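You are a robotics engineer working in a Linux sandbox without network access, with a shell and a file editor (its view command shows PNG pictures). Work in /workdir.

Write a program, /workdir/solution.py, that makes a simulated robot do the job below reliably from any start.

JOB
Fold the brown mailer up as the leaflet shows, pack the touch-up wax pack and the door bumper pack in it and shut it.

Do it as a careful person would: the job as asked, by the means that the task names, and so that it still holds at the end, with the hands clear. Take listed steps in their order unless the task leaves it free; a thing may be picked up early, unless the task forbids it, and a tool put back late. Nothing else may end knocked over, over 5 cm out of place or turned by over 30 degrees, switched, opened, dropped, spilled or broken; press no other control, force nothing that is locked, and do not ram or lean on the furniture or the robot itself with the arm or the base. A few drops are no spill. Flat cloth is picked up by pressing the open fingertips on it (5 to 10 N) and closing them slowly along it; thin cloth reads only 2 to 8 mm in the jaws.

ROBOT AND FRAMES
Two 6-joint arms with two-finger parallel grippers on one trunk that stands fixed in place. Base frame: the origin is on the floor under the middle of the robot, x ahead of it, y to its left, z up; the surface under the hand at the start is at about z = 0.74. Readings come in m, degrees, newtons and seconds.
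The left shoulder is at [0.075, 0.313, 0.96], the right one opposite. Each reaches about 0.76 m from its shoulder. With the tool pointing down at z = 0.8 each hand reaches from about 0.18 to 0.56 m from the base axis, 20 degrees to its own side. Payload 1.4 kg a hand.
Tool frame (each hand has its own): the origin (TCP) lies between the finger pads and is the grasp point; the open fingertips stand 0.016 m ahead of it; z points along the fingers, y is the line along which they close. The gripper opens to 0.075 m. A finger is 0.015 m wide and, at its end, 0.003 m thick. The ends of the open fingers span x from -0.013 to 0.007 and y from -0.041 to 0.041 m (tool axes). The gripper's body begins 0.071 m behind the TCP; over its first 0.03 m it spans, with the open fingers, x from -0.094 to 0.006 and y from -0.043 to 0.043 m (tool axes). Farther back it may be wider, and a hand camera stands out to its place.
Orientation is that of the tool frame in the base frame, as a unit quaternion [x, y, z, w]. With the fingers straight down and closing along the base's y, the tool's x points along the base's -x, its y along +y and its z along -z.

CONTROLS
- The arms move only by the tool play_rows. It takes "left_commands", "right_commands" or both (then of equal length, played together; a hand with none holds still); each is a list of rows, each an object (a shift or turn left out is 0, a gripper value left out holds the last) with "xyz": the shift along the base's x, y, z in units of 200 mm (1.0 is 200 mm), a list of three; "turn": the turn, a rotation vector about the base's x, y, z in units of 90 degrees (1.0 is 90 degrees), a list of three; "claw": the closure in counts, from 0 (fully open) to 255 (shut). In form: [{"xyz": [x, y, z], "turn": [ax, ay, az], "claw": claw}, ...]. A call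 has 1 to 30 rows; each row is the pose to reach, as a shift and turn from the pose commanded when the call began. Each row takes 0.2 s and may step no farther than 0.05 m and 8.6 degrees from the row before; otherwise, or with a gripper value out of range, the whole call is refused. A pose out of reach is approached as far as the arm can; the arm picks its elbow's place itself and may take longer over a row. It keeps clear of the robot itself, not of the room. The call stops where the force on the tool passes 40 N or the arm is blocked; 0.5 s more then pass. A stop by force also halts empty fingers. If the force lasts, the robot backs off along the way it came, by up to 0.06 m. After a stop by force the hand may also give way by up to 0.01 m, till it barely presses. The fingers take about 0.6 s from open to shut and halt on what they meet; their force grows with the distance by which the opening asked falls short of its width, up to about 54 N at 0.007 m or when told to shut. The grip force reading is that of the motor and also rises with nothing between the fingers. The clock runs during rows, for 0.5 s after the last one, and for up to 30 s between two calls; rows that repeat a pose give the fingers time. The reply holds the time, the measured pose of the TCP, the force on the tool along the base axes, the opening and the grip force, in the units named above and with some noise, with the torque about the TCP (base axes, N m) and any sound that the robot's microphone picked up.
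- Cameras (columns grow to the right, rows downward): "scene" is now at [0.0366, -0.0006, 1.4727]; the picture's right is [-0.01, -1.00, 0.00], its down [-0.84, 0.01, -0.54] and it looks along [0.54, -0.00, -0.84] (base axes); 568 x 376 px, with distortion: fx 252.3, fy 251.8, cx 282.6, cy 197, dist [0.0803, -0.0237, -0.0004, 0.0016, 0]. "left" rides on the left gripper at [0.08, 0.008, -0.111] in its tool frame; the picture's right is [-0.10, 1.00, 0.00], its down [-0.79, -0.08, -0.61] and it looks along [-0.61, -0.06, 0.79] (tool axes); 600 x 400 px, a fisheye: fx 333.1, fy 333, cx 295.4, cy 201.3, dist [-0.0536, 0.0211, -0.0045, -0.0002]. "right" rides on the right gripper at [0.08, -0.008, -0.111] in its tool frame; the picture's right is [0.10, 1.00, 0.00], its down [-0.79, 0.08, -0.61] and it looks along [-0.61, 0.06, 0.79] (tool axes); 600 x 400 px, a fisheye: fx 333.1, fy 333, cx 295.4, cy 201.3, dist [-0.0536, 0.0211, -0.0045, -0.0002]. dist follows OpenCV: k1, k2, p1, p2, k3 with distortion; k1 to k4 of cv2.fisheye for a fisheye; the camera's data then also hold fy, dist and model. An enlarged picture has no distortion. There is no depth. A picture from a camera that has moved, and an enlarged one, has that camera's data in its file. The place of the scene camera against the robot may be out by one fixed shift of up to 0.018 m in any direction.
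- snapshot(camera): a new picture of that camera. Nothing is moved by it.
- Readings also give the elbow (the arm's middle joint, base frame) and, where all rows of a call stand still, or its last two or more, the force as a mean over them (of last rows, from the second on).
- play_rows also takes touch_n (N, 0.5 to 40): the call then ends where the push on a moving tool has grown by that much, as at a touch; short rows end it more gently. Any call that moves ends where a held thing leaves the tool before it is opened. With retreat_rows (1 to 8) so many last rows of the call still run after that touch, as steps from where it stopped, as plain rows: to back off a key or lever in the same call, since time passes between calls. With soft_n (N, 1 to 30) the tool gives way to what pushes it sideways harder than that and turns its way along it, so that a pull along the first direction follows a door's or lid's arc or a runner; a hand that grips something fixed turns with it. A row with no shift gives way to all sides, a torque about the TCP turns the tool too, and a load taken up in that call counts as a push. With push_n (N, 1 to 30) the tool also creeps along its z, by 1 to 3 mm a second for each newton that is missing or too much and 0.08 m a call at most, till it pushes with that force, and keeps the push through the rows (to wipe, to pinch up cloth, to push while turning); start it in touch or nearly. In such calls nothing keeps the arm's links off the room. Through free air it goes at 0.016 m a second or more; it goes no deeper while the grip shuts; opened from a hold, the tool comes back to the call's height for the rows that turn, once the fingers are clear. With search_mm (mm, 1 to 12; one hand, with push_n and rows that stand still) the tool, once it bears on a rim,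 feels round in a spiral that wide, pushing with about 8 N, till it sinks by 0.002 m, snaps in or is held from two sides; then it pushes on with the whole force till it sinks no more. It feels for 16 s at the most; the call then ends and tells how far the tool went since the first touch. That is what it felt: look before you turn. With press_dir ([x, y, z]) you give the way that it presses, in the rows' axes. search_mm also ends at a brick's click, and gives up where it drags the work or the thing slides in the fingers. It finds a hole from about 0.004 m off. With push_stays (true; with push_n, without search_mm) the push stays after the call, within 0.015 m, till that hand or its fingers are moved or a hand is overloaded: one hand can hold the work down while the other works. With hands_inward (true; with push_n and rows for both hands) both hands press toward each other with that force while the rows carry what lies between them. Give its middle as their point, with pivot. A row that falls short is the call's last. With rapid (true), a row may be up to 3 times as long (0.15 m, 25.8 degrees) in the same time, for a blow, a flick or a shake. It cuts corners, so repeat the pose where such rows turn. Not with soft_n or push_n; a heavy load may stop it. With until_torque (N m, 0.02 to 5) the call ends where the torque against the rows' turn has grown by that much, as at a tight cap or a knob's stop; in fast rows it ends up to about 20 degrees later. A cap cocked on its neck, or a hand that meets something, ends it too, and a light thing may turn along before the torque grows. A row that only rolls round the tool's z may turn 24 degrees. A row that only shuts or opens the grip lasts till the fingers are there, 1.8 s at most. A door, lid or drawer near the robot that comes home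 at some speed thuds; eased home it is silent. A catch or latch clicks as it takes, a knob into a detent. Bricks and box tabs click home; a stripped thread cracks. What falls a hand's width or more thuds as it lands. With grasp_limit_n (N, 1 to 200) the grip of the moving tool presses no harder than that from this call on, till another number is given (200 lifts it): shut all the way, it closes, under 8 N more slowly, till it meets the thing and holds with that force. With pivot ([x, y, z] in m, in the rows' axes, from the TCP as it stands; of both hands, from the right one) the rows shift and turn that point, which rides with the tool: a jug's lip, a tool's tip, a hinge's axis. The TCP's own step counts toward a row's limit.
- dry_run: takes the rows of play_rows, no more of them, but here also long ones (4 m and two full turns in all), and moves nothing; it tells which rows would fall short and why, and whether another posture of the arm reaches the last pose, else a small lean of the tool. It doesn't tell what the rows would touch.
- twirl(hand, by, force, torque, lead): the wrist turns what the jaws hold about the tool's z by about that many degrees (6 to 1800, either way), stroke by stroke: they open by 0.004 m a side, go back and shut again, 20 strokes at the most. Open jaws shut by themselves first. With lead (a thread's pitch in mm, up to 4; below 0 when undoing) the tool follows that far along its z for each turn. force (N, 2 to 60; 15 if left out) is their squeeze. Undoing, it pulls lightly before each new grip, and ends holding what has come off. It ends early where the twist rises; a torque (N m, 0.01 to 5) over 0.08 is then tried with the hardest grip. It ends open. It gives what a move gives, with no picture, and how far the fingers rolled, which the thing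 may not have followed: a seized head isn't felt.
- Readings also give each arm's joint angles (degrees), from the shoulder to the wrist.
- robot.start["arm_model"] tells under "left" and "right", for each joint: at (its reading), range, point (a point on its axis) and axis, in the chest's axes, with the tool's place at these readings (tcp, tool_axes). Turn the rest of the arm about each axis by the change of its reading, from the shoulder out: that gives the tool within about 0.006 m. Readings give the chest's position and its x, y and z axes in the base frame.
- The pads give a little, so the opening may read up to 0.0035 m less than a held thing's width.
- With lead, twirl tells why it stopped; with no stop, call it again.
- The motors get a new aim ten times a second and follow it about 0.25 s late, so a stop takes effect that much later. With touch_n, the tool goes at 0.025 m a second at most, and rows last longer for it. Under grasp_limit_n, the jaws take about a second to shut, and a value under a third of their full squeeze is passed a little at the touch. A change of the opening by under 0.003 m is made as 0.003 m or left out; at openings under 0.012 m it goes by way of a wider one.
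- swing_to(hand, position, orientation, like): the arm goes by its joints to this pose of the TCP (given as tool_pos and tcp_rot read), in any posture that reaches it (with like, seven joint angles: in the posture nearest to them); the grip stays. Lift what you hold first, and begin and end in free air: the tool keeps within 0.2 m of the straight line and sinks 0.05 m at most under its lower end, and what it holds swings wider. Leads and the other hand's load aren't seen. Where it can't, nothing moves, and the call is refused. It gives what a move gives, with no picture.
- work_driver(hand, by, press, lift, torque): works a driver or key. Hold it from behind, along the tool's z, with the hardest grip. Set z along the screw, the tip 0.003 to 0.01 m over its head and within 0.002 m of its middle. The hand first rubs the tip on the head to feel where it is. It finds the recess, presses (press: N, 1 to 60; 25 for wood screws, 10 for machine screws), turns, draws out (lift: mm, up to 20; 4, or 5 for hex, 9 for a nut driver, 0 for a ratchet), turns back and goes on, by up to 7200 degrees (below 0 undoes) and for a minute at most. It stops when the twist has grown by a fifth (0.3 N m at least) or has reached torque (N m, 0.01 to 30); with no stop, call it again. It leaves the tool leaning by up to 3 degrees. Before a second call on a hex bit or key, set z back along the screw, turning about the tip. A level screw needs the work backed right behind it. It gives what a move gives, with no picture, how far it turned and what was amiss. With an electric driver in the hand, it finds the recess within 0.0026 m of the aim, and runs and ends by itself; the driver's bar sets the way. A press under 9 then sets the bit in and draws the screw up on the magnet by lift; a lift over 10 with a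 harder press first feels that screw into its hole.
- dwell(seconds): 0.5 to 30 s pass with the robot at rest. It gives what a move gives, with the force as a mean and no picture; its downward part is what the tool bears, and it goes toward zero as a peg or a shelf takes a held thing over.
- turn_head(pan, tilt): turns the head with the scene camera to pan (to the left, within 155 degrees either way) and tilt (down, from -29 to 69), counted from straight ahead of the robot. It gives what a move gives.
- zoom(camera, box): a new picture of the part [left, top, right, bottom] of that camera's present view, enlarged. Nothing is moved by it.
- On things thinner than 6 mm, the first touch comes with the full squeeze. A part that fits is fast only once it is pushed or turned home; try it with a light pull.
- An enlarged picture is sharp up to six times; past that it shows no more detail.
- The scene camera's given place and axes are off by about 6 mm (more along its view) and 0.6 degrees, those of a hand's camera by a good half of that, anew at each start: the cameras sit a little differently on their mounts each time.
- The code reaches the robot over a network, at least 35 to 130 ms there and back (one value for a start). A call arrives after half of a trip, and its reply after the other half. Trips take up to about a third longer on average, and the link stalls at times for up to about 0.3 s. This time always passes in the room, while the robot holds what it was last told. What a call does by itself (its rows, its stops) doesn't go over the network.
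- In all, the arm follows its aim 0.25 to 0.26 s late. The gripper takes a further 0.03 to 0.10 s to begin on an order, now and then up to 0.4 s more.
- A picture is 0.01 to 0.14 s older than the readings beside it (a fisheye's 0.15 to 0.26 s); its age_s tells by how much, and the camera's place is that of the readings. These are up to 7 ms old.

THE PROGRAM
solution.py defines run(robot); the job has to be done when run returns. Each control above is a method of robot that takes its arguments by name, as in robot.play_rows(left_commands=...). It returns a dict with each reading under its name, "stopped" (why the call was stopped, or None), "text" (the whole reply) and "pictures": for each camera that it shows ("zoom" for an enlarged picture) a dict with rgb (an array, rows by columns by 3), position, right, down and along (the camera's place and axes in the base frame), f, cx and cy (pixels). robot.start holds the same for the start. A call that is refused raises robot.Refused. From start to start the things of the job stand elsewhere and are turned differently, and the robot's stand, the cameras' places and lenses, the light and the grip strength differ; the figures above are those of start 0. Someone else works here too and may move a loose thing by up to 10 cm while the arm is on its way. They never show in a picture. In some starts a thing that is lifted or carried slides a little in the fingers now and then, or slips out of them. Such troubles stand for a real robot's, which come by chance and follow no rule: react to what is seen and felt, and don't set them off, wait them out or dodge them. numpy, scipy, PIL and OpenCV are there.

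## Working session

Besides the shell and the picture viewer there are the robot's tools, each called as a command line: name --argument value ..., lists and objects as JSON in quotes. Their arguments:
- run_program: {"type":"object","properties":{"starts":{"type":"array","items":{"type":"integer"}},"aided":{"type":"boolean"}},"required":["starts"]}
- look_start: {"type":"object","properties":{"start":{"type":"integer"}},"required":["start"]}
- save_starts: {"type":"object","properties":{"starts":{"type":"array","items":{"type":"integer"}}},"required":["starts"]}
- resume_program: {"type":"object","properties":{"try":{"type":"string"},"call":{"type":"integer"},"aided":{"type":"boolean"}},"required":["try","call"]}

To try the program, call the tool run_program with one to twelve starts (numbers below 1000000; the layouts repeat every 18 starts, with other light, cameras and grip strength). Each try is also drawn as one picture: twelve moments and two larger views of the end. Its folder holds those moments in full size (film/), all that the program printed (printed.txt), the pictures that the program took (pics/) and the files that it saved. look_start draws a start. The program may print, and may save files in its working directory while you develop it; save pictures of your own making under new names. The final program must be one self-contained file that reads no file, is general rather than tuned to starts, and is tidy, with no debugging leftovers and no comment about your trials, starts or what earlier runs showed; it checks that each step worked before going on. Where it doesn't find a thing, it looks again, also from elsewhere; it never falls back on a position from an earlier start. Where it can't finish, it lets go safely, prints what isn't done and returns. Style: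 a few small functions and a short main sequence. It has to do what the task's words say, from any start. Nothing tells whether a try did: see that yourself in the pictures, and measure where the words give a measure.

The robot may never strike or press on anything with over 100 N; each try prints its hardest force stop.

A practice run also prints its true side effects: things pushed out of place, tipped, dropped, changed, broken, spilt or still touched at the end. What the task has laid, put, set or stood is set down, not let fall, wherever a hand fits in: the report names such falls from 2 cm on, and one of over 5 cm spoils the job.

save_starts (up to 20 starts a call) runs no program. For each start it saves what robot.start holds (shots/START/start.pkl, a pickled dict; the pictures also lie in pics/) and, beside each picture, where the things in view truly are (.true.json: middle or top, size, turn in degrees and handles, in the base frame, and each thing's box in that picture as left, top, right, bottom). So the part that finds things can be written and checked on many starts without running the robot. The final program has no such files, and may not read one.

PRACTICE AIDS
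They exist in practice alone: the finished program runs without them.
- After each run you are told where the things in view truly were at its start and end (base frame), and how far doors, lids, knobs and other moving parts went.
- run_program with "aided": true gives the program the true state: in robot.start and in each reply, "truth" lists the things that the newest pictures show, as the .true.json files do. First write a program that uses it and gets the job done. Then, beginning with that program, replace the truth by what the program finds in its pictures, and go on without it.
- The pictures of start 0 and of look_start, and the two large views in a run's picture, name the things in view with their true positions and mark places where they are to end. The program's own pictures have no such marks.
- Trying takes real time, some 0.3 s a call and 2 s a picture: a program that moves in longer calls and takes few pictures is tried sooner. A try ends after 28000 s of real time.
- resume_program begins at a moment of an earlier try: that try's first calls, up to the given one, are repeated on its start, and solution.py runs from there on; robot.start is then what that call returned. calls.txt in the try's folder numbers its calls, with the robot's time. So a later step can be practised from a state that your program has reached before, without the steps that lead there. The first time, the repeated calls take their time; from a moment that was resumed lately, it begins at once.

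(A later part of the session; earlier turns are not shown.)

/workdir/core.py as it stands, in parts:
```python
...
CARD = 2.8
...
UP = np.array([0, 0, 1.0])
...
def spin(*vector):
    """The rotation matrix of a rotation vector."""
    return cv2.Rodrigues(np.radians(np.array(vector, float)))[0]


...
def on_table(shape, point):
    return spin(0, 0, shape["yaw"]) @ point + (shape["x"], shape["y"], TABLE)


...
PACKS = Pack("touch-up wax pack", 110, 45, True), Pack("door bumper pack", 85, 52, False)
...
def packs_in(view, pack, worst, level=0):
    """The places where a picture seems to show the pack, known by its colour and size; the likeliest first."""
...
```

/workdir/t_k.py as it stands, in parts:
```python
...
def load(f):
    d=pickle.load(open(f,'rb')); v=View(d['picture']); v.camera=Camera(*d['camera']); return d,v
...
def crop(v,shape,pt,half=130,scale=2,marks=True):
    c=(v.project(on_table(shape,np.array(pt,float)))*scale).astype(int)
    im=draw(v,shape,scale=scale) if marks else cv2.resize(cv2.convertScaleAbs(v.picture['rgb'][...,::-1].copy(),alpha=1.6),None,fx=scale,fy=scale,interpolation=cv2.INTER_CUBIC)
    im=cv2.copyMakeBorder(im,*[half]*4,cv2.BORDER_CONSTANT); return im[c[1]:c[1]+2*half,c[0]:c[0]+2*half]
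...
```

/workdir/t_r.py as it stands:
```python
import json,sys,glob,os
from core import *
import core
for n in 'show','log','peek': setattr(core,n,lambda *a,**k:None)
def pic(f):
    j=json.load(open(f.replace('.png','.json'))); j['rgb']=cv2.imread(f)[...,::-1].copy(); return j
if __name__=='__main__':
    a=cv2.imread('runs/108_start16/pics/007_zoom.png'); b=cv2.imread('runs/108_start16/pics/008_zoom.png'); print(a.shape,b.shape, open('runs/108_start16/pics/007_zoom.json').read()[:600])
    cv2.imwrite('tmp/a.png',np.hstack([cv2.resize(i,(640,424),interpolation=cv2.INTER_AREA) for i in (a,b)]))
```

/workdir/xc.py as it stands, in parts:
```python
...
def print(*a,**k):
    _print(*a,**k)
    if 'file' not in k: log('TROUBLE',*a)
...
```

```bash
cd /workdir && awk '/_stow_pack_t/{p=1} p' runs/115_start53/log.txt | cut -c1-200; echo; for r in runs/115_*; do echo $r; awk '/_shut_lid/{p=1} p' $r/log.txt | grep SV | sed -E 's/F=.* (L=)/\1/' | cut -c1-150; done
```

```text
== 327_stow_pack_t
  pack_in touch-up wax pack 436.5 344.7 749.0 30 4.2
  pack_in touch-up wax pack 436.4 344.3 749.0 30 2.7
330 look_closely:1246 l tip 55.3 343.3 82.4 err 1.9 -0.8 -1.6 rot -0.1 -0.3 -0.2 F -9 0 -1 w 75.0 g0
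  pack_in touch-up wax pack 436.8 340.5 749.0 30 3.5
332 pick_pack:1262 l tip 53.9 339.5 8.4 err 0.0 -0.7 -0.6 rot -0.0 -0.1 -0.1 F -1 1 2 w 75.0 g0
333 pick_pack:1265 l tip 52.2 339.2 -1.1 err -1.7 -1.0 2.9 rot -0.1 0.0 -0.1 F 1 0 8 w 75.0 g0
334 pick_pack:1266 l tip 52.7 338.4 5.0 err -1.2 -1.8 0.1 rot -0.1 0.5 -0.1 F 0 1 -2 w 75.0 g0
335 pick_pack:1267 l tip 53.7 338.2 5.2 err -0.1 -2.0 0.3 rot -0.4 0.3 -0.1 F 2 1 -0 w 44.1 g11
336 carry_pack:1272 l tip 51.4 337.6 16.7 err -2.5 -2.6 -4.2 rot -0.4 0.5 -0.1 F 3 0 -3 w 44.1 g11
337 carry_pack:1272 l tip -8.3 260.1 27.9 err -3.3 0.1 -2.1 rot 0.2 0.6 0.1 F 3 1 -2 w 44.1 g10
338 carry_pack:1272 l tip -7.7 9.3 96.6 err -2.7 1.3 -3.4 rot 0.3 0.6 0.1 F -5 7 -1 w 44.1 g10
339 put_in_box:1300 l tip 6.8 9.8 12.1 err -2.2 1.8 0.3 rot -0.1 0.4 0.0 F -1 -1 4 w 44.1 g11
340 release_pack:1278 l tip 7.5 10.2 10.0 err -1.5 2.2 -1.8 rot 0.1 0.4 -0.2 F -2 3 1 w 53.1 g0
341 put_in_box:1302 l tip -4.3 8.5 97.0 err -1.3 0.5 -3.0 rot 0.4 0.4 -0.3 F -2 4 -3 w 53.1 g0
342 put_in_box:1303 l tip -9.8 201.3 151.0 err 0.2 1.3 1.0 rot -0.2 -0.0 -0.2 F 4 -3 -1 w 53.1 g0
344 SV 386 -0 1 d(-1 +0 +0.3) F=90. B=89. lfe=88. rfe=92. lbe=86/90 rbe=86/90 lo=90. lt=80/94 li=100/86 ro=90. rt=80/92 ri=100/88 rw=10. ag 0.18
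  pack_in touch-up wax pack 392.8 5.4 751.8 90 4.5
== 345_stow_pack_d
  pack_in door bumper pack 
  pack_in door bumper pack 489.9 -336.6 749.0 10 2.9
  pack_in door bumper pack 489.2 -337.2 749.0 10 1.9
349 look_closely:1246 r tip 98.4 -335.8 85.8 err -1.9 1.8 1.8 rot 0.4 -0.2 0.1 F -11 0 0 w 74.5 g0
  pack_in door bumper pack 486.4 -337.3 749.0 10 2.9
351 pick_pack:1262 r tip 98.1 -335.6 10.3 err 0.5 2.1 1.3 rot 0.3 -0.5 0.2 F 4 -1 1 w 74.5 g0
352 pick_pack:1265 r tip 94.2 -335.6 -1.3 err -3.4 2.2 2.7 rot 0.4 0.6 0.1 F -0 0 6 w 74.5 g0
353 pick_pack:1266 r tip 94.1 -335.8 1.3 err -3.5 1.9 -3.4 rot 0.3 0.7 0.1 F -1 -1 -2 w 74.5 g0
354 pick_pack:1267 r tip 97.1 -336.1 3.7 err -0.5 1.6 -1.0 rot 0.2 0.2 0.1 F 2 -1 0 w 50.7 g13
355 carry_pack:1272 r tip 95.2 -335.7 15.9 err -2.4 2.0 -4.9 rot 0.3 0.6 0.2 F 4 -1 -4 w 50.7 g12
356 carry_pack:1272 r tip -7.1 -260.5 28.4 err -2.1 -0.5 -1.6 rot -0.0 0.5 0.0 F 3 1 -2 w 50.7 g12
357 carry_pack:1272 r tip -5.8 -8.6 99.3 err -0.8 -0.6 -0.7 rot 0.0 0.4 0.3 F -5 -6 -1 w 50.7 g12
358 put_in_box:1300 r tip 6.7 -9.7 30.5 err -2.3 -1.7 0.7 rot 0.1 0.5 0.0 F -4 -4 5 w 50.7 g12
359 release_pack:1278 r tip 7.6 -9.1 28.7 err -1.4 -1.1 -1.1 rot -0.1 0.4 0.0 F -2 -2 2 w 59.7 g0
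360 put_in_box:1302 r tip -5.7 -9.3 96.9 err -2.7 -1.3 -3.1 rot -0.5 0.7 0.3 F -0 -2 -1 w 59.7 g0
361 put_in_box:1303 r tip -10.4 -200.8 149.6 err -0.4 -0.8 -0.4 rot -0.0 -0.0 -0.0 F 5 4 0 w 59.7 g0
363 SV 385 -0 1 d(-1 -1 +0.3) F=90. B=89. lfe=88. rfe=92. lbe=86/90 rbe=86/90 lo=90. lt=80/94 li=100/86 ro=90. rt=80/92 ri=100/88 rw=10. ag 0.19
  pack_in door bumper pack 391.9 -8.0 769.8 90 2.1
== 364_fold_wing_l
365 enter:950 r tip 58.7 -79.2 248.1 err -2.0 -1.6 -0.3 rot -0.3 0.4 -0.1 F 3 0 1 w 44.7 g0
366 enter:951 r tip 60.4 -24.5 204.1 err 0.2 -0.5 0.7 rot 0.2 0.1 0.1 F -0 -1 2 w 44.7 g0
367 hold_tuck:1355 r tip 59.0 -24.1 199.1 err -1.2 -0.1 -4.2 rot -0.2 0.7 -0.1 F -0 -2 0 w 3.0 g0
368 hold_tuck:1356 r tip 58.7 -25.1 197.3 err -1.5 -1.1 -6.1 rot -0.6 0.8 -0.2 F 2 0 9 w 2.2 g29
369 enter:950 l tip 64.7 170.5 162.5 err -2.2 1.1 -1.4 rot 0.2 0.1 0.0 F -3 -0 1 w 0.0 g39
370 enter:951 l tip 73.4 121.1 127.6 err -2.1 0.1 -1.8 rot -0.0 0.3 -0.2 F 1 2 3 w 0.0 g40
371 push_along:927 l tip 61.9 124.0 128.5 err 2.1 -0.5 -1.2 rot -0.1 -0.8 0.1 F 8 -1 -1 w 0.0 g40
372 push_along:927 l tip 49.3 122.6 130.5 err 5.5 0.8 0.4 rot 0.3 -1.0 0.4 F 5 1 -0 w 0.0 g39
373 push_along:927 l tip 44.4 120.8 130.1 err 0.6 -1.0 0.0 rot -0.2 -0.1 0.0 F 1 1 -0 w 0.0 g40
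374 push_along:927 l tip 28.9 109.8 130.9 err -1.2 -3.5 0.5 rot -0.8 0.1 -0.7 F 7 1 -0 w 0.0 g39
375 push_along:927 l tip 20.9 100.1 130.6 err 0.4 -0.3 0.1 rot -0.3 -0.2 -0.2 F 6 2 -1 w 0.0 g39
376 push_along:927 l tip 15.9 83.9 131.2 err -0.8 -2.4 0.5 rot -0.3 -0.0 -0.3 F 7 1 -1 w 0.0 g39
377 push_along:927 l tip 16.9 70.1 130.4 err -1.0 -1.6 -0.2 rot -0.2 -0.0 -0.1 F 0 2 0 w 0.0 g39
378 push_along:927 l tip 24.3 58.9 129.5 err 0.3 0.5 -1.0 rot 0.3 -0.1 0.1 F -4 3 0 w 0.0 g39
379 push_along:927 l tip 34.7 50.9 129.9 err 2.8 1.2 -0.5 rot 0.3 -0.7 0.2 F -5 4 -0 w 0.0 g39
381 overbend:940 l tip 19.1 100.2 129.5 err -1.5 -0.2 -1.1 rot 0.0 0.1 -0.0 F -3 -0 -2 w 0.0 g40
381 overbend:940 r tip 57.3 -25.1 197.1 err -2.9 -1.1 -6.3 rot -0.7 0.9 -0.1 F -2 -2 7 w 2.2 g30
382 draw_back:945 l tip 8.0 165.1 175.5 err -1.2 0.1 -1.0 rot 0.0 0.1 -0.1 F 0 -2 -3 w 0.0 g40
383 let_go:856 r tip 58.6 -95.6 253.7 err 0.7 -1.6 -1.1 rot -0.2 0.2 -0.0 F -1 1 -2 w 30.3 g0
385 SV 384 -1 1 d(-2 -0 -0.2) F=90. B=89. lfe=88. rfe=92. lbe=86/90 rbe=86/90 lo=90. lt=80/94 li=100/86 ro=90. rt=80/92 ri=100/88 lw=93. rw=9. ag 0.18
== 385_fold_wing_r
386 enter:950 l tip 58.3 77.6 246.3 err -0.6 -0.1 -2.1 rot 0.3 0.2 -0.2 F -8 1 -2 w 44.5 g0
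387 enter:951 l tip 58.5 22.6 203.0 err -0.4 -1.4 -0.4 rot 0.0 -0.1 0.0 F 1 1 1 w 44.5 g0
388 hold_tuck:1355 l tip 58.0 23.2 200.8 err -0.8 -0.8 -2.6 rot 0.2 0.1 -0.1 F 2 -0 2 w 2.9 g3
389 hold_tuck:1356 l tip 57.4 24.1 198.8 err -1.4 0.1 -4.6 rot 0.6 0.3 0.1 F 1 -1 9 w 2.2 g30
390 enter:950 r tip 58.1 -172.7 161.9 err -1.7 -1.1 -2.2 rot -0.3 0.3 0.1 F -2 0 1 w 0.0 g25
391 enter:951 r tip 67.3 -123.9 129.4 err -1.0 -0.6 -0.3 rot 0.1 0.1 0.2 F 2 -2 3 w 0.0 g26
392 push_along:927 r tip 52.3 -124.5 127.8 err -1.6 -0.2 -2.1 rot -0.0 0.5 0.1 F 7 -1 -1 w 0.0 g25
393 push_along:927 r tip 43.0 -122.3 129.7 err 2.9 -1.8 -0.3 rot -0.1 -0.6 -0.0 F 8 -2 -1 w 0.0 g25
394 push_along:927 r tip 29.7 -112.7 130.1 err 1.4 -0.5 -0.0 rot -0.2 -0.5 -0.1 F 0 -1 -1 w 0.0 g25
395 push_along:927 r tip 20.7 -101.6 129.5 err 0.8 -1.2 -0.7 rot 0.0 -0.4 0.1 F 6 -2 -1 w 0.0 g25
396 push_along:927 r tip 14.3 -84.0 131.0 err -1.7 2.3 0.7 rot 0.5 0.0 0.8 F 1 -2 -0 w 0.0 g25
397 push_along:927 r tip 17.7 -69.7 130.4 err 0.5 2.0 0.2 rot 0.3 -0.1 0.6 F -3 -3 1 w 0.0 g25
398 push_along:927 r tip 24.8 -57.2 130.4 err 1.5 1.2 0.2 rot 0.3 -0.4 0.2 F -1 -3 0 w 0.0 g26
399 push_along:927 r tip 32.5 -50.6 130.1 err 1.2 -0.9 0.1 rot 0.2 -0.4 -0.2 F -5 -3 -1 w 0.0 g25
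401 overbend:940 r tip 19.0 -101.5 128.3 err -1.0 -1.1 -1.9 rot -0.3 0.0 -0.2 F -6 1 -1 w 0.0 g25
401 overbend:940 l tip 56.8 24.1 199.1 err -2.0 0.1 -4.3 rot 0.5 0.5 0.2 F 2 -0 10 w 2.2 g30
402 draw_back:945 r tip 8.6 -165.7 175.5 err 0.1 -0.7 -0.6 rot -0.1 -0.0 -0.1 F -1 1 -2 w 0.0 g25
403 let_go:856 l tip 55.8 92.4 253.9 err -1.0 -0.6 -3.1 rot 0.1 0.2 0.1 F -5 -0 -4 w 30.3 g0
405 SV 384 -1 1 d(-2 -0 -0.0) F=91. B=89. lfe=88. rfe=92. lbe=86/90 rbe=86/90 lo=90. lt=80/94 li=100/86 ro=90. rt=80/92 ri=100/88 lw=93. rw=89. ag 0.19
== 405_carry_box
406 enter:950 r tip -57.5 -72.5 104.8 err -0.9 -1.2 -1.7 rot -0.2 0.1 -0.1 F -4 -1 1 w 31.9 g0
407 enter:951 r tip -58.5 -22.6 41.5 err -1.9 -0.6 -1.9 rot -0.3 0.3 0.0 F -3 -2 2 w 31.9 g0
408 carry_box:1338 r tip -54.6 -19.8 42.9 err 2.0 2.2 -0.5 rot -0.0 -0.6 -0.1 F 0 -0 1 w 2.5 g57
409 carry_box:1342 r tip -55.1 -21.8 42.9 err 1.5 0.2 -0.5 rot -0.2 -0.3 -0.4 F -2 -1 1 w 2.9 g30
410 let_go:856 r tip -55.4 -79.2 113.9 err -0.3 -2.0 0.1 rot -0.3 0.3 0.1 F -2 1 -2 w 29.7 g0
412 SV 365 7 12 d(-2 -0 +0.0) F=91. B=89. lfe=88. rfe=92. lbe=86/90 rbe=86/90 lo=90. lt=80/94 li=100/86 ro=90. rt=80/92 ri=100/88 lw=93. rw=89. ag 0.15
== 412_fold_tuck
413 back_box:1368 l tip 73.8 152.7 133.8 err -1.6 -0.1 -2.2 rot 0.1 0.0 -0.1 F -7 1 0 w 0.0 g27
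414 back_box:1369 l tip 63.4 1.5 40.9 err 0.4 -0.5 -5.1 rot 0.5 0.2 0.2 F 10 -2 -5 w 0.0 g27
415 enter:950 r tip 57.7 -78.4 245.8 err -0.0 -0.7 -2.6 rot -0.2 0.1 -0.0 F -11 2 -4 w 44.7 g0
416 enter:951 r tip 57.2 -24.9 197.9 err -0.9 -0.9 -5.5 rot -0.0 0.2 0.1 F -8 -1 -2 w 44.7 g0
417 hold_tuck:1355 r tip 55.9 -24.7 197.7 err -2.1 -0.7 -5.7 rot -0.3 0.5 0.1 F 3 -2 1 w 8.3 g0
418 hold_tuck:1356 r tip 55.6 -24.8 197.2 err -2.4 -0.8 -6.2 rot -0.3 0.7 -0.0 F 2 -1 3 w 2.2 g30
419 fold_tuck:1380 r tip 32.4 -26.7 183.1 err 3.3 -2.7 4.2 rot 0.6 -0.7 -0.9 F -1 -0 4 w 2.2 g30
419 fold_tuck:1380 l tip 61.0 2.2 42.1 err -2.0 0.2 -3.9 rot 0.3 0.1 -0.0 F 2 0 -1 w 0.0 g27
421 fold_tuck:1382 r tip 37.0 -26.2 191.7 err 0.5 -2.2 -2.0 rot -0.3 -0.3 -0.3 F -1 -0 -1 w 2.2 g30
421 fold_tuck:1382 l tip 61.5 2.0 42.3 err -1.5 -0.0 -3.7 rot 0.4 0.2 0.2 F 2 -1 -1 w 0.0 g27
422 let_go:856 r tip -5.6 -95.9 230.5 err 0.4 -0.7 0.0 rot -0.0 -0.3 -0.4 F 3 1 0 w 30.3 g0
423 draw_back:945 l tip 90.3 63.6 85.0 err -2.5 0.6 -3.4 rot 0.3 0.4 0.0 F -8 -0 -0 w 0.0 g27
425 SV 361 7 13 d(-2 -0 +0.5) F=91. B=89. lfe=88. rfe=92. lbe=86/90 rbe=86/90 lo=90. lt=80/94 li=100/86 ro=90. rt=80/92 ri=100/88 lw=93. rw=89. T=46 ag 0.17
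== 425_shut_lid
426 back_box:1368 l tip 75.9 153.0 136.6 err -0.6 0.2 0.6 rot 0.2 -0.1 -0.2 F -8 0 1 w 0.0 g27
427 back_box:1369 l tip 63.0 2.0 41.9 err -0.0 -0.0 -4.1 rot 0.2 0.2 0.0 F 7 -2 -2 w 0.0 g27
428 enter:950 r tip 62.1 -31.0 249.1 err -2.5 0.4 -1.6 rot -0.1 0.3 -0.0 F -11 -3 -5 w 64.3 g0
429 enter:951 r tip 67.4 -0.4 212.4 err -1.3 -0.4 0.3 rot -0.2 -0.1 0.3 F 2 1 2 w 64.3 g0
430 steer:1409 r tip -19.2 -1.9 116.8 err 3.0 -1.9 -1.6 rot -0.4 -0.4 -0.5 F -4 0 5 w 53.7 g2
430 steer:1409 l tip 59.2 3.0 40.8 err -3.8 1.0 -5.2 rot 0.3 0.5 -0.0 F 3 -1 -2 w 0.0 g27
431 steer:1409 r tip -19.7 -1.8 109.4 err 2.7 -3.1 -2.0 rot -0.5 -0.4 -0.5 F 2 1 3 w 45.3 g2
431 steer:1409 l tip 59.2 2.9 40.7 err -3.8 0.9 -5.3 rot 0.3 0.5 -0.0 F 2 -0 -2 w 0.0 g27
432 steer:1409 r tip -22.0 -1.3 103.0 err 1.5 -3.9 -4.3 rot -0.8 0.3 -0.7 F 2 0 1 w 44.7 g1
432 steer:1409 l tip 59.1 2.9 40.9 err -3.9 0.9 -5.1 rot 0.3 0.5 -0.0 F 3 0 -2 w 0.0 g27
433 steer:1409 r tip -25.7 -1.2 95.9 err 0.6 -4.7 -4.7 rot -1.1 0.2 -0.8 F 0 -0 2 w 44.7 g1
433 steer:1409 l tip 59.1 2.9 40.9 err -3.9 0.9 -5.1 rot 0.3 0.5 -0.0 F 2 0 -2 w 0.0 g26
434 steer:1409 r tip -28.0 -1.0 88.7 err 0.8 -5.3 -3.9 rot -0.9 0.0 -0.9 F 2 3 2 w 44.7 g1
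434 steer:1409 l tip 58.4 3.2 40.9 err -4.6 1.2 -5.1 rot 0.4 0.7 -0.1 F -0 2 -1 w 0.0 g27
435 steer:1409 r tip -30.2 -0.1 80.8 err 1.1 -5.1 -2.5 rot -0.9 -0.2 -0.9 F 0 1 4 w 44.9 g1
435 steer:1409 l tip 58.7 3.0 41.1 err -4.3 1.0 -4.9 rot 0.3 0.6 -0.1 F 2 -0 -2 w 0.0 g26
436 steer:1409 r tip -30.9 -0.1 81.8 err 5.1 -3.2 0.3 rot -0.6 -0.9 -1.0 F -2 0 1 w 48.3 g2
436 steer:1409 l tip 58.9 3.1 41.5 err -4.1 1.1 -4.5 rot 0.3 0.6 -0.1 F -0 -0 -0 w 0.0 g27
437 steer:1409 r tip -36.9 0.6 82.3 err 4.2 -1.2 0.1 rot -0.4 -1.0 -0.1 F -4 -2 3 w 52.5 g1
437 steer:1409 l tip 60.1 3.3 42.1 err -2.9 1.3 -3.9 rot 0.3 0.4 0.0 F 2 -1 -3 w 0.0 g27
438 steer:1409 r tip -39.9 0.4 74.6 err 4.1 -0.7 -0.0 rot -0.3 -1.3 -0.2 F -2 0 3 w 55.6 g0
438 steer:1409 l tip 60.2 3.2 41.9 err -2.8 1.2 -4.1 rot 0.3 0.4 0.0 F 1 -1 -1 w 0.0 g26
439 steer:1409 r tip -38.8 0.2 72.1 err 6.0 -0.5 8.0 rot 0.2 -1.9 -0.0 F -3 -2 14 w 55.4 g0
439 steer:1409 l tip 60.8 2.6 41.7 err -2.2 0.6 -4.3 rot 0.2 0.2 0.0 F 4 -1 -1 w 0.0 g27
441 shut_lid:1426 r tip -38.6 -2.2 130.5 err 0.2 -2.4 -1.2 rot -0.0 0.1 0.3 F 1 0 -4 w 55.5 g0
442 draw_back:945 l tip 91.2 64.1 84.5 err -1.5 1.1 -3.9 rot 0.1 0.3 -0.2 F -6 1 -1 w 0.0 g27
444 SV 355 7 13 d(-2 -1 -0.1) F=91. B=89. lfe=88. rfe=92. lbe=86/90 rbe=86/90 lo=90. lt=80/94 li=100/86 ro=90. rt=80/92 ri=100/88 L=84. lw=93. rw=89. T=81 ag 0.21
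DONE

runs/115_start40
459 SV 358 8 12 d(-3 -1 -0.1) L=87/91 lw=89. rw=89 T=83 ag 0.21
runs/115_start43
475 SV 357 6 12 d(-2 -1 -0.3) L=87/91 lw=92. rw=90. T=83 ag 0.19
runs/115_start44
464 SV 356 10 14 d(-2 -2 -0.0) L=87/91 lw=91. rw=91. T=86 ag 0.20
runs/115_start45
482 SV 356 6 13 d(-4 -1 +0.3) L=88/91 lw=92. rw=89. T=83 ag 0.18
runs/115_start46
472 SV 352 5 14 d(-2 -1 -0.0) L=87/91 lw=93. rw=89. T=83 ag 0.28
runs/115_start47
469 SV 352 5 12 d(-2 -1 -0.3) L=86/91 lw=94. rw=90 T=87 ag 0.24
runs/115_start49
482 SV 359 8 13 d(-1 -1 +0.2) L=84. lw=91. rw=92. T=81 ag 0.28
494 SV 355 7 13 d(-2 -2 +0.4) L=87/91 lw=91. rw=92. T=83 ag 0.21
runs/115_start51
467 SV 358 6 15 d(-3 -3 +0.5) L=87/91 lw=89. rw=91 T=83 ag 0.22
runs/115_start52
475 SV 358 8 13 d(-2 -2 -0.5) L=86/91 lw=94. rw=91. T=82 ag 0.23
runs/115_start53
444 SV 355 7 13 d(-2 -1 -0.1) L=84. lw=93. rw=89. T=81 ag 0.21
runs/115_start54
464 SV 354 11 12 d(-3 -2 -0.1) L=87/91 lw=89. rw=89. T=83 ag 0.25
runs/115_start56
516 SV 356 7 13 d(-3 -1 +0.2) L=88/91 lw=92. rw=89. T=82 ag 0.26
```

View /workdir/runs/115_start53/film.png

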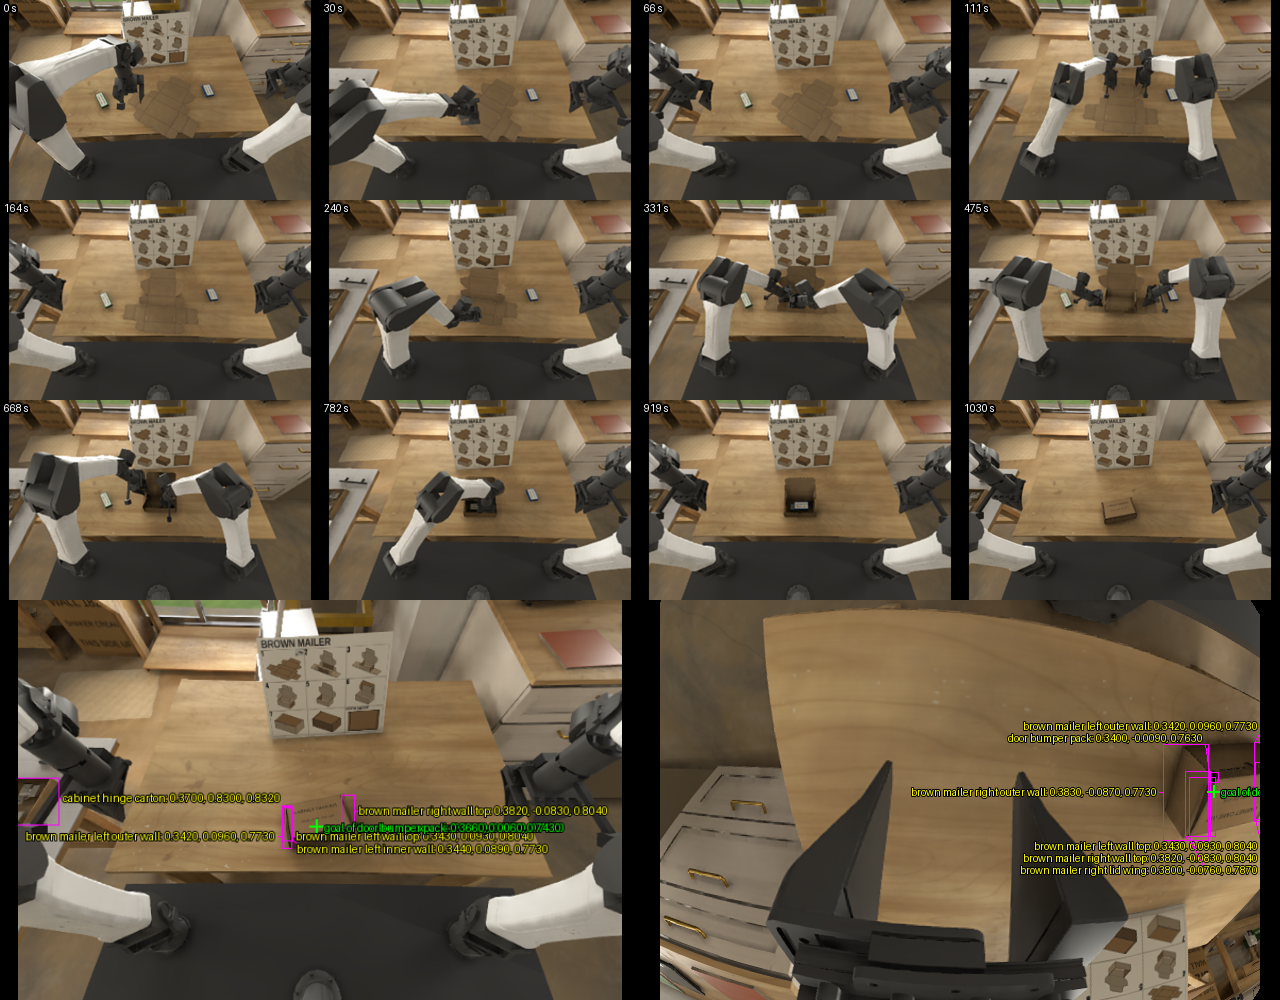

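```bash
cd /workdir && cat > t_u.py <<'E'
from t_k import *
import glob,sys
rows=[]
for r in sys.argv[1:]:
    fs=sorted(glob.glob('runs/%s/sv_*.pkl'%r))
    ck=sorted(glob.glob('runs/%s/ck_*fold_wing_l.pkl'%r))[0]; n=int(ck.split('ck_')[1][:3])
    ims=[]
    for f in [f for f in fs if int(f[-7:-4])>=n-1][:6]:
        d,v=load(f); ims.append(crop(v,d['shape'],(0,0,30),150,1,False))
        out=[]
        for p in packs_in(v,PACKS[1],30,CARD+18):
            out.append(((p.middle-on_table(d['shape'],0*UP))@spin(0,0,d['shape']['yaw']),p.yaw,p.misfit))
        print(f,out)
    rows.append(np.hstack(ims))
cv2.imwrite('tmp/a.png',np.vstack(rows))
E
python3 t_u.py 115_start53 115_start49 115_start54
```

```text
runs/115_start53/sv_363.pkl [(array([ 7.3, -7.6, 29.8]), 90, np.float64(2.73709600800112))]
runs/115_start53/sv_385.pkl [(array([ 6.8, -7.6, 29.8]), 92, np.float64(2.4154137868628682))]
runs/115_start53/sv_405.pkl [(array([ 7.9, -7.9, 29.8]), 92, np.float64(2.3005574791560743))]
runs/115_start53/sv_412.pkl [(array([ 8.2, -8.1, 29.8]), 102, np.float64(2.337279430995118))]
runs/115_start53/sv_425.pkl [(array([ 8. , -7.8, 29.8]), 102, np.float64(2.515578259188045))]
runs/115_start53/sv_444.pkl []
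runs/115_start49/sv_402.pkl [(array([ 8.1, -9.6, 29.8]), 90, np.float64(2.205782160256438))]
runs/115_start49/sv_423.pkl [(array([ 8.2, -9.9, 29.8]), 90, np.float64(1.9016851256187823))]
runs/115_start49/sv_443.pkl [(array([  8.4, -10. ,  29.8]), 90, np.float64(1.8463104580383425))]
runs/115_start49/sv_450.pkl [(array([  8.4, -10.1,  29.8]), 102, np.float64(1.7925853774351435))]
runs/115_start49/sv_463.pkl [(array([-17.4,   1.3,  29.8]), 100, np.float64(10.729149848164228))]
runs/115_start49/sv_482.pkl []
runs/115_start54/sv_384.pkl [(array([ 5.6, -8.1, 29.8]), 90, np.float64(1.6037622564269802))]
runs/115_start54/sv_405.pkl [(array([ 5.7, -8. , 29.8]), 90, np.float64(1.6028973351593054))]
runs/115_start54/sv_425.pkl [(array([ 5.7, -8.1, 29.8]), 90, np.float64(1.5721438251308906))]
runs/115_start54/sv_432.pkl [(array([ 5.8, -8.3, 29.8]), 104, np.float64(1.7764718994507873))]
runs/115_start54/sv_445.pkl [(array([ 6.2, -8. , 29.8]), 102, np.float64(1.6266065837554087))]
runs/115_start54/sv_464.pkl []
```

View /workdir/tmp/a.png

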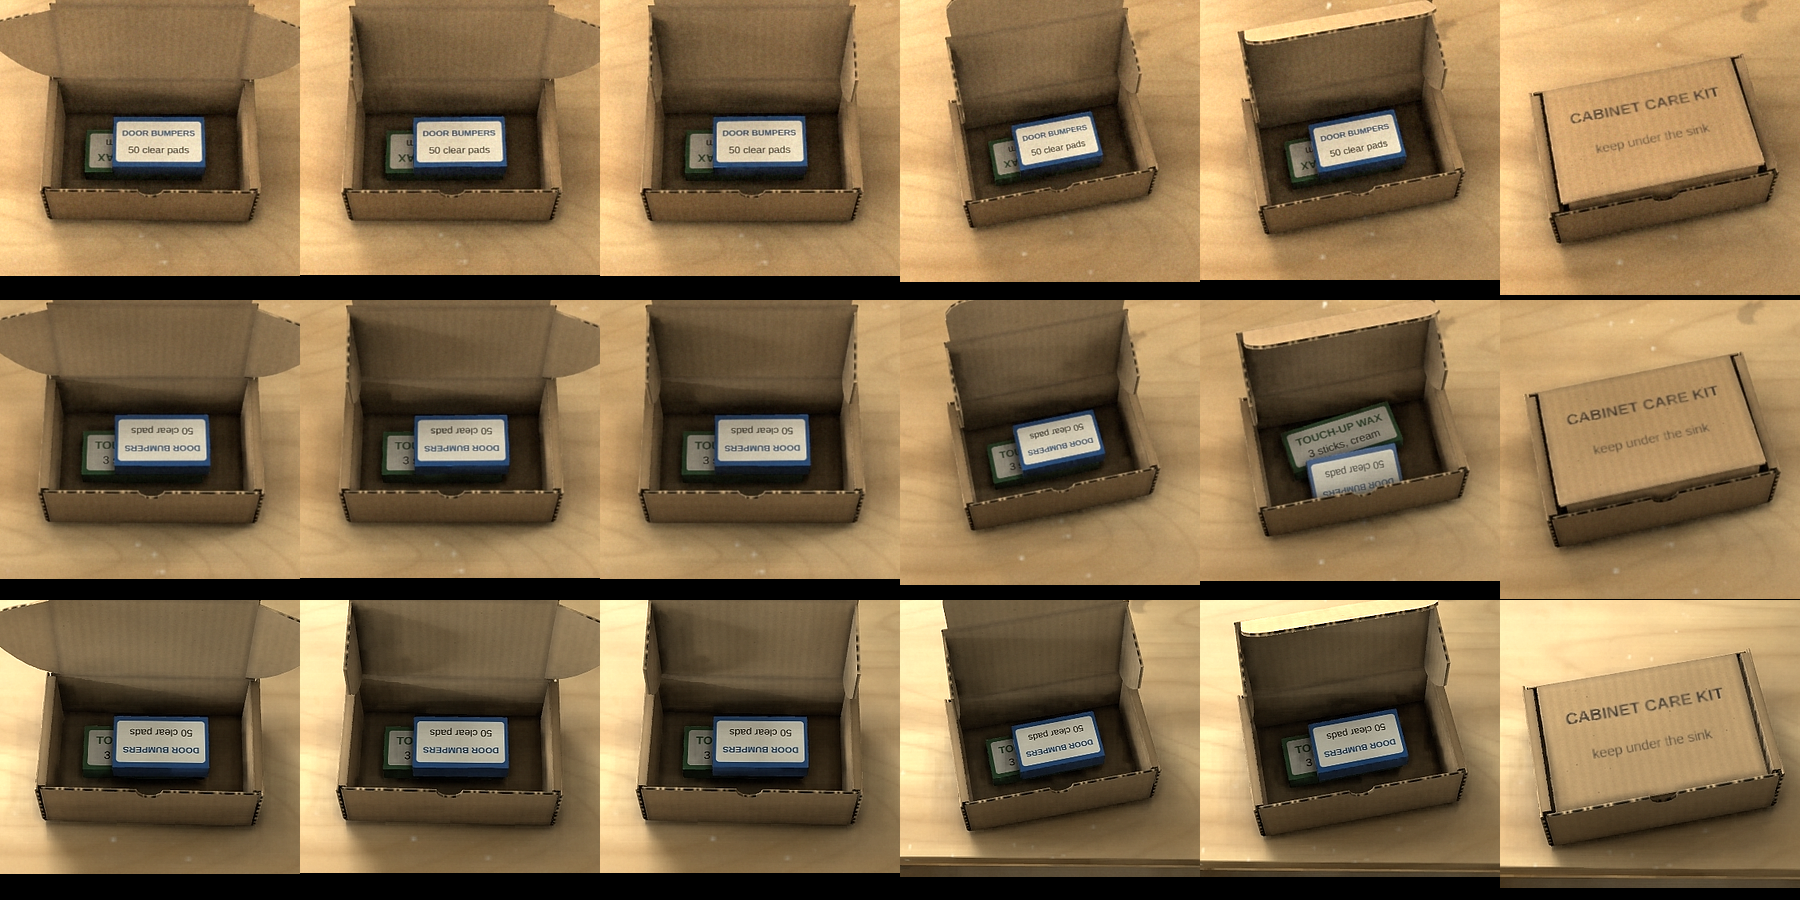

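```bash
cd /workdir && awk '/== 443_carry/{p=1} p' runs/115_start49/log.txt | cut -c1-200 | head -62; sed -n '450,466p' runs/115_start49/calls.txt | cut -c1-250; ls runs/115_start49/film
```

```text
== 443_carry_box
444 enter:950 r tip -58.7 -72.5 105.4 err -2.1 -1.2 -1.0 rot -0.2 0.0 -0.0 F -2 -2 1 w 32.0 g0
445 enter:951 r tip -57.2 -22.1 43.4 err -0.6 -0.1 -0.0 rot -0.3 0.3 0.1 F -2 -2 2 w 32.0 g0
446 carry_box:1338 r tip -55.9 -21.2 43.5 err 0.7 0.8 0.1 rot -0.1 0.1 0.2 F -0 0 1 w 2.7 g37
447 carry_box:1342 r tip -54.7 -23.1 43.5 err 1.9 -1.1 0.1 rot -0.3 -0.3 -0.4 F -2 -2 -1 w 2.7 g32
448 let_go:856 r tip -54.5 -79.9 113.5 err 0.2 -1.4 -1.0 rot -0.2 -0.1 0.0 F -1 1 -3 w 29.6 g0
450 SV 367 8 12 d(-2 +0 +0.7) F=91. B=89. lfe=90. rfe=89. lbe=86/90 rbe=86/90 lo=90. lt=80/94 li=100/86 ro=90. rt=80/84 ri=100/95 L=3. lw=91. rw=92. ag 0.17
== 450_fold_tuck
451 back_box:1368 l tip 75.4 153.3 134.6 err -0.4 0.5 -1.4 rot -0.0 -0.5 -0.3 F -1 1 -1 w 0.0 g24
452 back_box:1369 l tip 61.7 3.3 39.7 err -1.3 1.3 -6.3 rot 0.4 0.1 0.1 F 9 -3 -4 w 0.0 g24
453 enter:950 r tip 51.4 -78.2 247.3 err 0.8 -0.6 -1.0 rot -0.3 -0.0 -0.2 F -7 1 -3 w 44.9 g0
454 enter:951 r tip 52.3 -23.9 203.7 err -0.5 0.1 0.4 rot 0.0 -0.2 0.1 F 1 -1 3 w 44.9 g0
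455 hold_tuck:1355 r tip 52.1 -25.1 201.8 err -0.6 -1.1 -1.5 rot -0.2 0.2 -0.3 F -6 -0 0 w 9.0 g0
456 hold_tuck:1356 r tip 50.9 -25.1 201.3 err -1.9 -1.1 -2.0 rot -0.2 0.6 -0.2 F -2 -1 2 w 2.3 g32
457 fold_tuck:1380 r tip 32.4 -25.6 183.5 err 3.1 -1.6 4.5 rot 0.7 -0.5 -0.7 F -1 -1 5 w 2.3 g32
457 fold_tuck:1380 l tip 62.0 3.1 40.4 err -1.0 1.1 -5.6 rot 0.5 -0.3 0.2 F 2 0 -2 w 0.0 g24
459 fold_tuck:1382 r tip 38.4 -25.0 195.0 err 1.6 -1.0 1.3 rot 0.2 -0.2 -0.1 F 2 1 -1 w 2.3 g32
459 fold_tuck:1382 l tip 62.9 2.6 41.0 err -0.1 0.6 -5.0 rot 0.3 -0.5 0.2 F 4 -1 -2 w 0.0 g23
460 let_go:856 r tip -3.4 -94.2 234.7 err 1.1 -0.2 1.0 rot 0.1 -0.8 0.0 F 2 2 -2 w 30.4 g0
461 draw_back:945 l tip 92.0 64.6 83.5 err -0.7 1.6 -4.9 rot 0.3 0.3 0.3 F -0 -0 -1 w 0.0 g24
463 SV 362 9 12 d(-1 +0 +0.5) F=91. B=89. lfe=90. rfe=89. lbe=86/90 rbe=86/90 lo=90. lt=80/94 li=100/86 ro=90. rt=80/84 ri=100/95 L=3. lw=91. rw=92. T=45 ag 0.15
== 463_shut_lid
464 back_box:1368 l tip 74.6 153.2 136.1 err -1.0 0.4 0.1 rot 0.3 -0.5 0.1 F -10 0 0 w 0.0 g24
465 back_box:1369 l tip 62.3 2.5 41.2 err -0.7 0.5 -4.8 rot 0.2 0.4 0.1 F 6 -3 -2 w 0.0 g24
466 enter:950 r tip 58.4 -32.1 249.7 err -0.6 -0.6 -0.4 rot -0.1 0.1 -0.1 F -1 0 -1 w 64.4 g0
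467 enter:951 r tip 61.7 -0.3 211.8 err -1.4 -0.3 0.4 rot 0.1 0.1 0.3 F 0 -1 2 w 64.4 g0
468 steer:1409 r tip -18.6 -2.9 118.7 err 3.7 -2.9 0.3 rot -0.4 -0.2 -0.7 F -6 -1 4 w 53.8 g1
468 steer:1409 l tip 59.5 2.9 41.0 err -3.5 0.9 -5.0 rot 0.2 0.3 0.0 F 1 0 -2 w 0.0 g24
469 steer:1409 r tip -23.4 -2.6 106.8 err -0.5 -4.6 -3.2 rot -0.7 0.5 -0.7 F 2 1 2 w 48.0 g2
469 steer:1409 l tip 59.6 2.8 41.1 err -3.4 0.8 -4.9 rot 0.3 0.3 -0.0 F 2 -1 -1 w 0.0 g24
470 steer:1409 r tip -23.9 -2.7 102.5 err -2.5 -6.5 -5.1 rot -0.9 1.1 -0.9 F -2 -1 2 w 44.5 g1
470 steer:1409 l tip 59.6 2.8 41.1 err -3.4 0.8 -4.9 rot 0.3 0.3 -0.0 F 2 -1 -1 w 0.0 g24
471 steer:1409 r tip -27.2 -2.1 94.2 err -4.3 -7.8 -7.0 rot -1.4 1.3 -1.1 F 3 1 2 w 44.9 g2
471 steer:1409 l tip 59.7 2.7 41.2 err -3.3 0.7 -4.8 rot 0.3 0.2 -0.0 F 4 -1 -1 w 0.0 g24
472 steer:1409 r tip -29.5 -1.4 87.4 err -5.2 -8.6 -7.1 rot -1.6 1.5 -1.0 F -1 -1 -1 w 44.9 g1
472 steer:1409 l tip 59.5 2.8 41.2 err -3.5 0.8 -4.8 rot 0.3 0.2 0.1 F 1 0 -1 w 0.0 g23
473 steer:1409 r tip -30.4 -1.6 78.9 err -4.7 -9.8 -7.1 rot -1.6 1.5 -1.0 F -1 -1 5 w 44.9 g2
473 steer:1409 l tip 59.5 2.7 41.2 err -3.5 0.7 -4.8 rot 0.3 0.2 0.1 F 1 0 -2 w 0.0 g24
474 steer:1409 r tip -31.6 -1.3 80.2 err 1.0 -6.8 -3.8 rot -1.0 -0.2 -1.1 F -0 2 1 w 48.4 g2
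474 steer:1409 l tip 60.0 3.0 41.5 err -3.0 1.0 -4.5 rot 0.3 0.2 0.1 F -2 1 -1 w 0.0 g24
475 steer:1409 r tip -37.3 -0.0 81.1 err 1.8 -3.4 -2.5 rot -0.8 -0.4 -0.2 F -3 -1 3 w 54.2 g1
475 steer:1409 l tip 62.1 2.5 42.8 err -0.9 0.5 -3.2 rot 0.2 0.1 0.3 F 4 -1 -2 w 0.0 g24
476 steer:1409 r tip -39.4 -0.7 74.5 err 3.4 -2.7 -1.0 rot -0.8 -1.3 -0.1 F -2 -1 4 w 54.2 g1
476 steer:1409 l tip 61.8 2.5 42.5 err -1.2 0.5 -3.5 rot 0.2 0.1 0.3 F 2 -1 -1 w 0.0 g24
477 steer:1409 r tip -38.8 -0.4 71.4 err 5.3 -1.6 6.7 rot -0.4 -1.5 -0.1 F -1 -2 17 w 54.2 g0
477 steer:1409 l tip 61.6 2.4 41.8 err -1.4 0.4 -4.2 rot 0.2 0.0 0.2 F 1 0 -0 w 0.0 g23
479 shut_lid:1426 r tip -37.6 -1.6 129.4 err 1.0 -1.3 -1.5 rot -0.2 -0.1 0.1 F -1 0 -3 w 54.2 g0
480 draw_back:945 l tip 91.0 64.5 82.7 err -1.8 1.5 -5.7 rot 0.3 0.4 0.1 F -6 0 -1 w 0.0 g24
482 SV 359 8 13 d(-1 -1 +0.2) F=91. B=89. lfe=90. rfe=89. lbe=86/90 rbe=86/90 lo=90. lt=80/94 li=100/86 ro=90. rt=80/84 ri=100/95 L=84. lw=91. rw=92. T=81 ag 0.28
== 482_shut_lid
483 back_box:1368 l tip 76.5 152.2 134.9 err -0.8 -0.4 -1.1 rot 0.1 -0.3 -0.2 F -6 0 -0 w 0.0 g24
484 back_box:1369 l tip 61.8 2.6 41.6 err -1.2 0.6 -4.4 rot 0.4 0.4 0.0 F 7 -1 -4 w 0.0 g24
485 enter:950 r tip -52.9 -29.4 118.1 err -1.6 -0.7 -1.4 rot -0.3 0.3 0.2 F -6 -2 0 w 54.2 g0
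486 enter:951 r tip -42.4 -0.6 77.6 err -0.9 -0.6 -2.1 rot -0.5 0.5 -0.1 F -4 -3 1 w 54.2 g0
487 steer:1409 r tip -50.3 -4.9 73.9 err -9.1 -4.9 -6.8 rot -1.4 2.4 -0.3 F 1 0 1 w 54.2 g0
487 steer:1409 l tip 61.5 2.7 41.5 err -1.5 0.7 -4.5 rot 0.4 0.3 0.1 F 2 -2 -2 w 0.0 g24
488 steer:1409 r tip -50.3 -6.3 66.7 err -6.1 -6.3 -7.0 rot -1.6 1.5 -0.4 F -4 -2 2 w 54.2 g0
488 steer:1409 l tip 61.1 2.7 41.4 err -1.9 0.7 -4.6 rot 0.4 0.3 0.1 F 4 -0 -2 w 0.0 g24
489 steer:1409 r tip -51.8 -5.5 62.6 err -6.8 -5.5 -0.8 rot -0.8 1.5 -0.3 F -2 -2 15 w 56.9 g0
489 steer:1409 l tip 61.5 2.4 40.9 err -1.5 0.4 -5.1 rot 0.3 0.2 0.0 F 6 -1 -3 w 0.0 g24
491 shut_lid:1426 r tip -51.5 -6.5 121.9 err 0.3 -1.0 -0.7 rot 0.2 0.0 0.0 F -2 -1 -4 w 56.9 g0
492 draw_back:945 l tip 91.2 64.6 82.6 err -1.5 1.7 -5.8 rot 0.5 0.3 0.2 F -0 -1 -2 w 0.0 g24
450 979.8 s zoom
451 983.3 s play_rows
452 987.0 s play_rows
453 991.8 s play_rows
454 993.5 s play_rows
455 995.4 s play_rows
456 996.7 s play_rows
457 1002.3 s play_rows
458 1010.8 s dwell
459 1013.3 s play_rows
460 1016.6 s play_rows
461 1018.4 s play_rows
462 1024.0 s play_rows
463 1024.0 s zoom
464 1028.4 s play_rows
465 1032.2 s play_rows
466 1036.8 s play_rows
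00_0s.png
01_38s.png
02_75s.png
03_129s.png
04_185s.png
05_267s.png
06_370s.png
07_516s.png
08_673s.png
09_831s.png
10_970s.png
11_1109s.png
```

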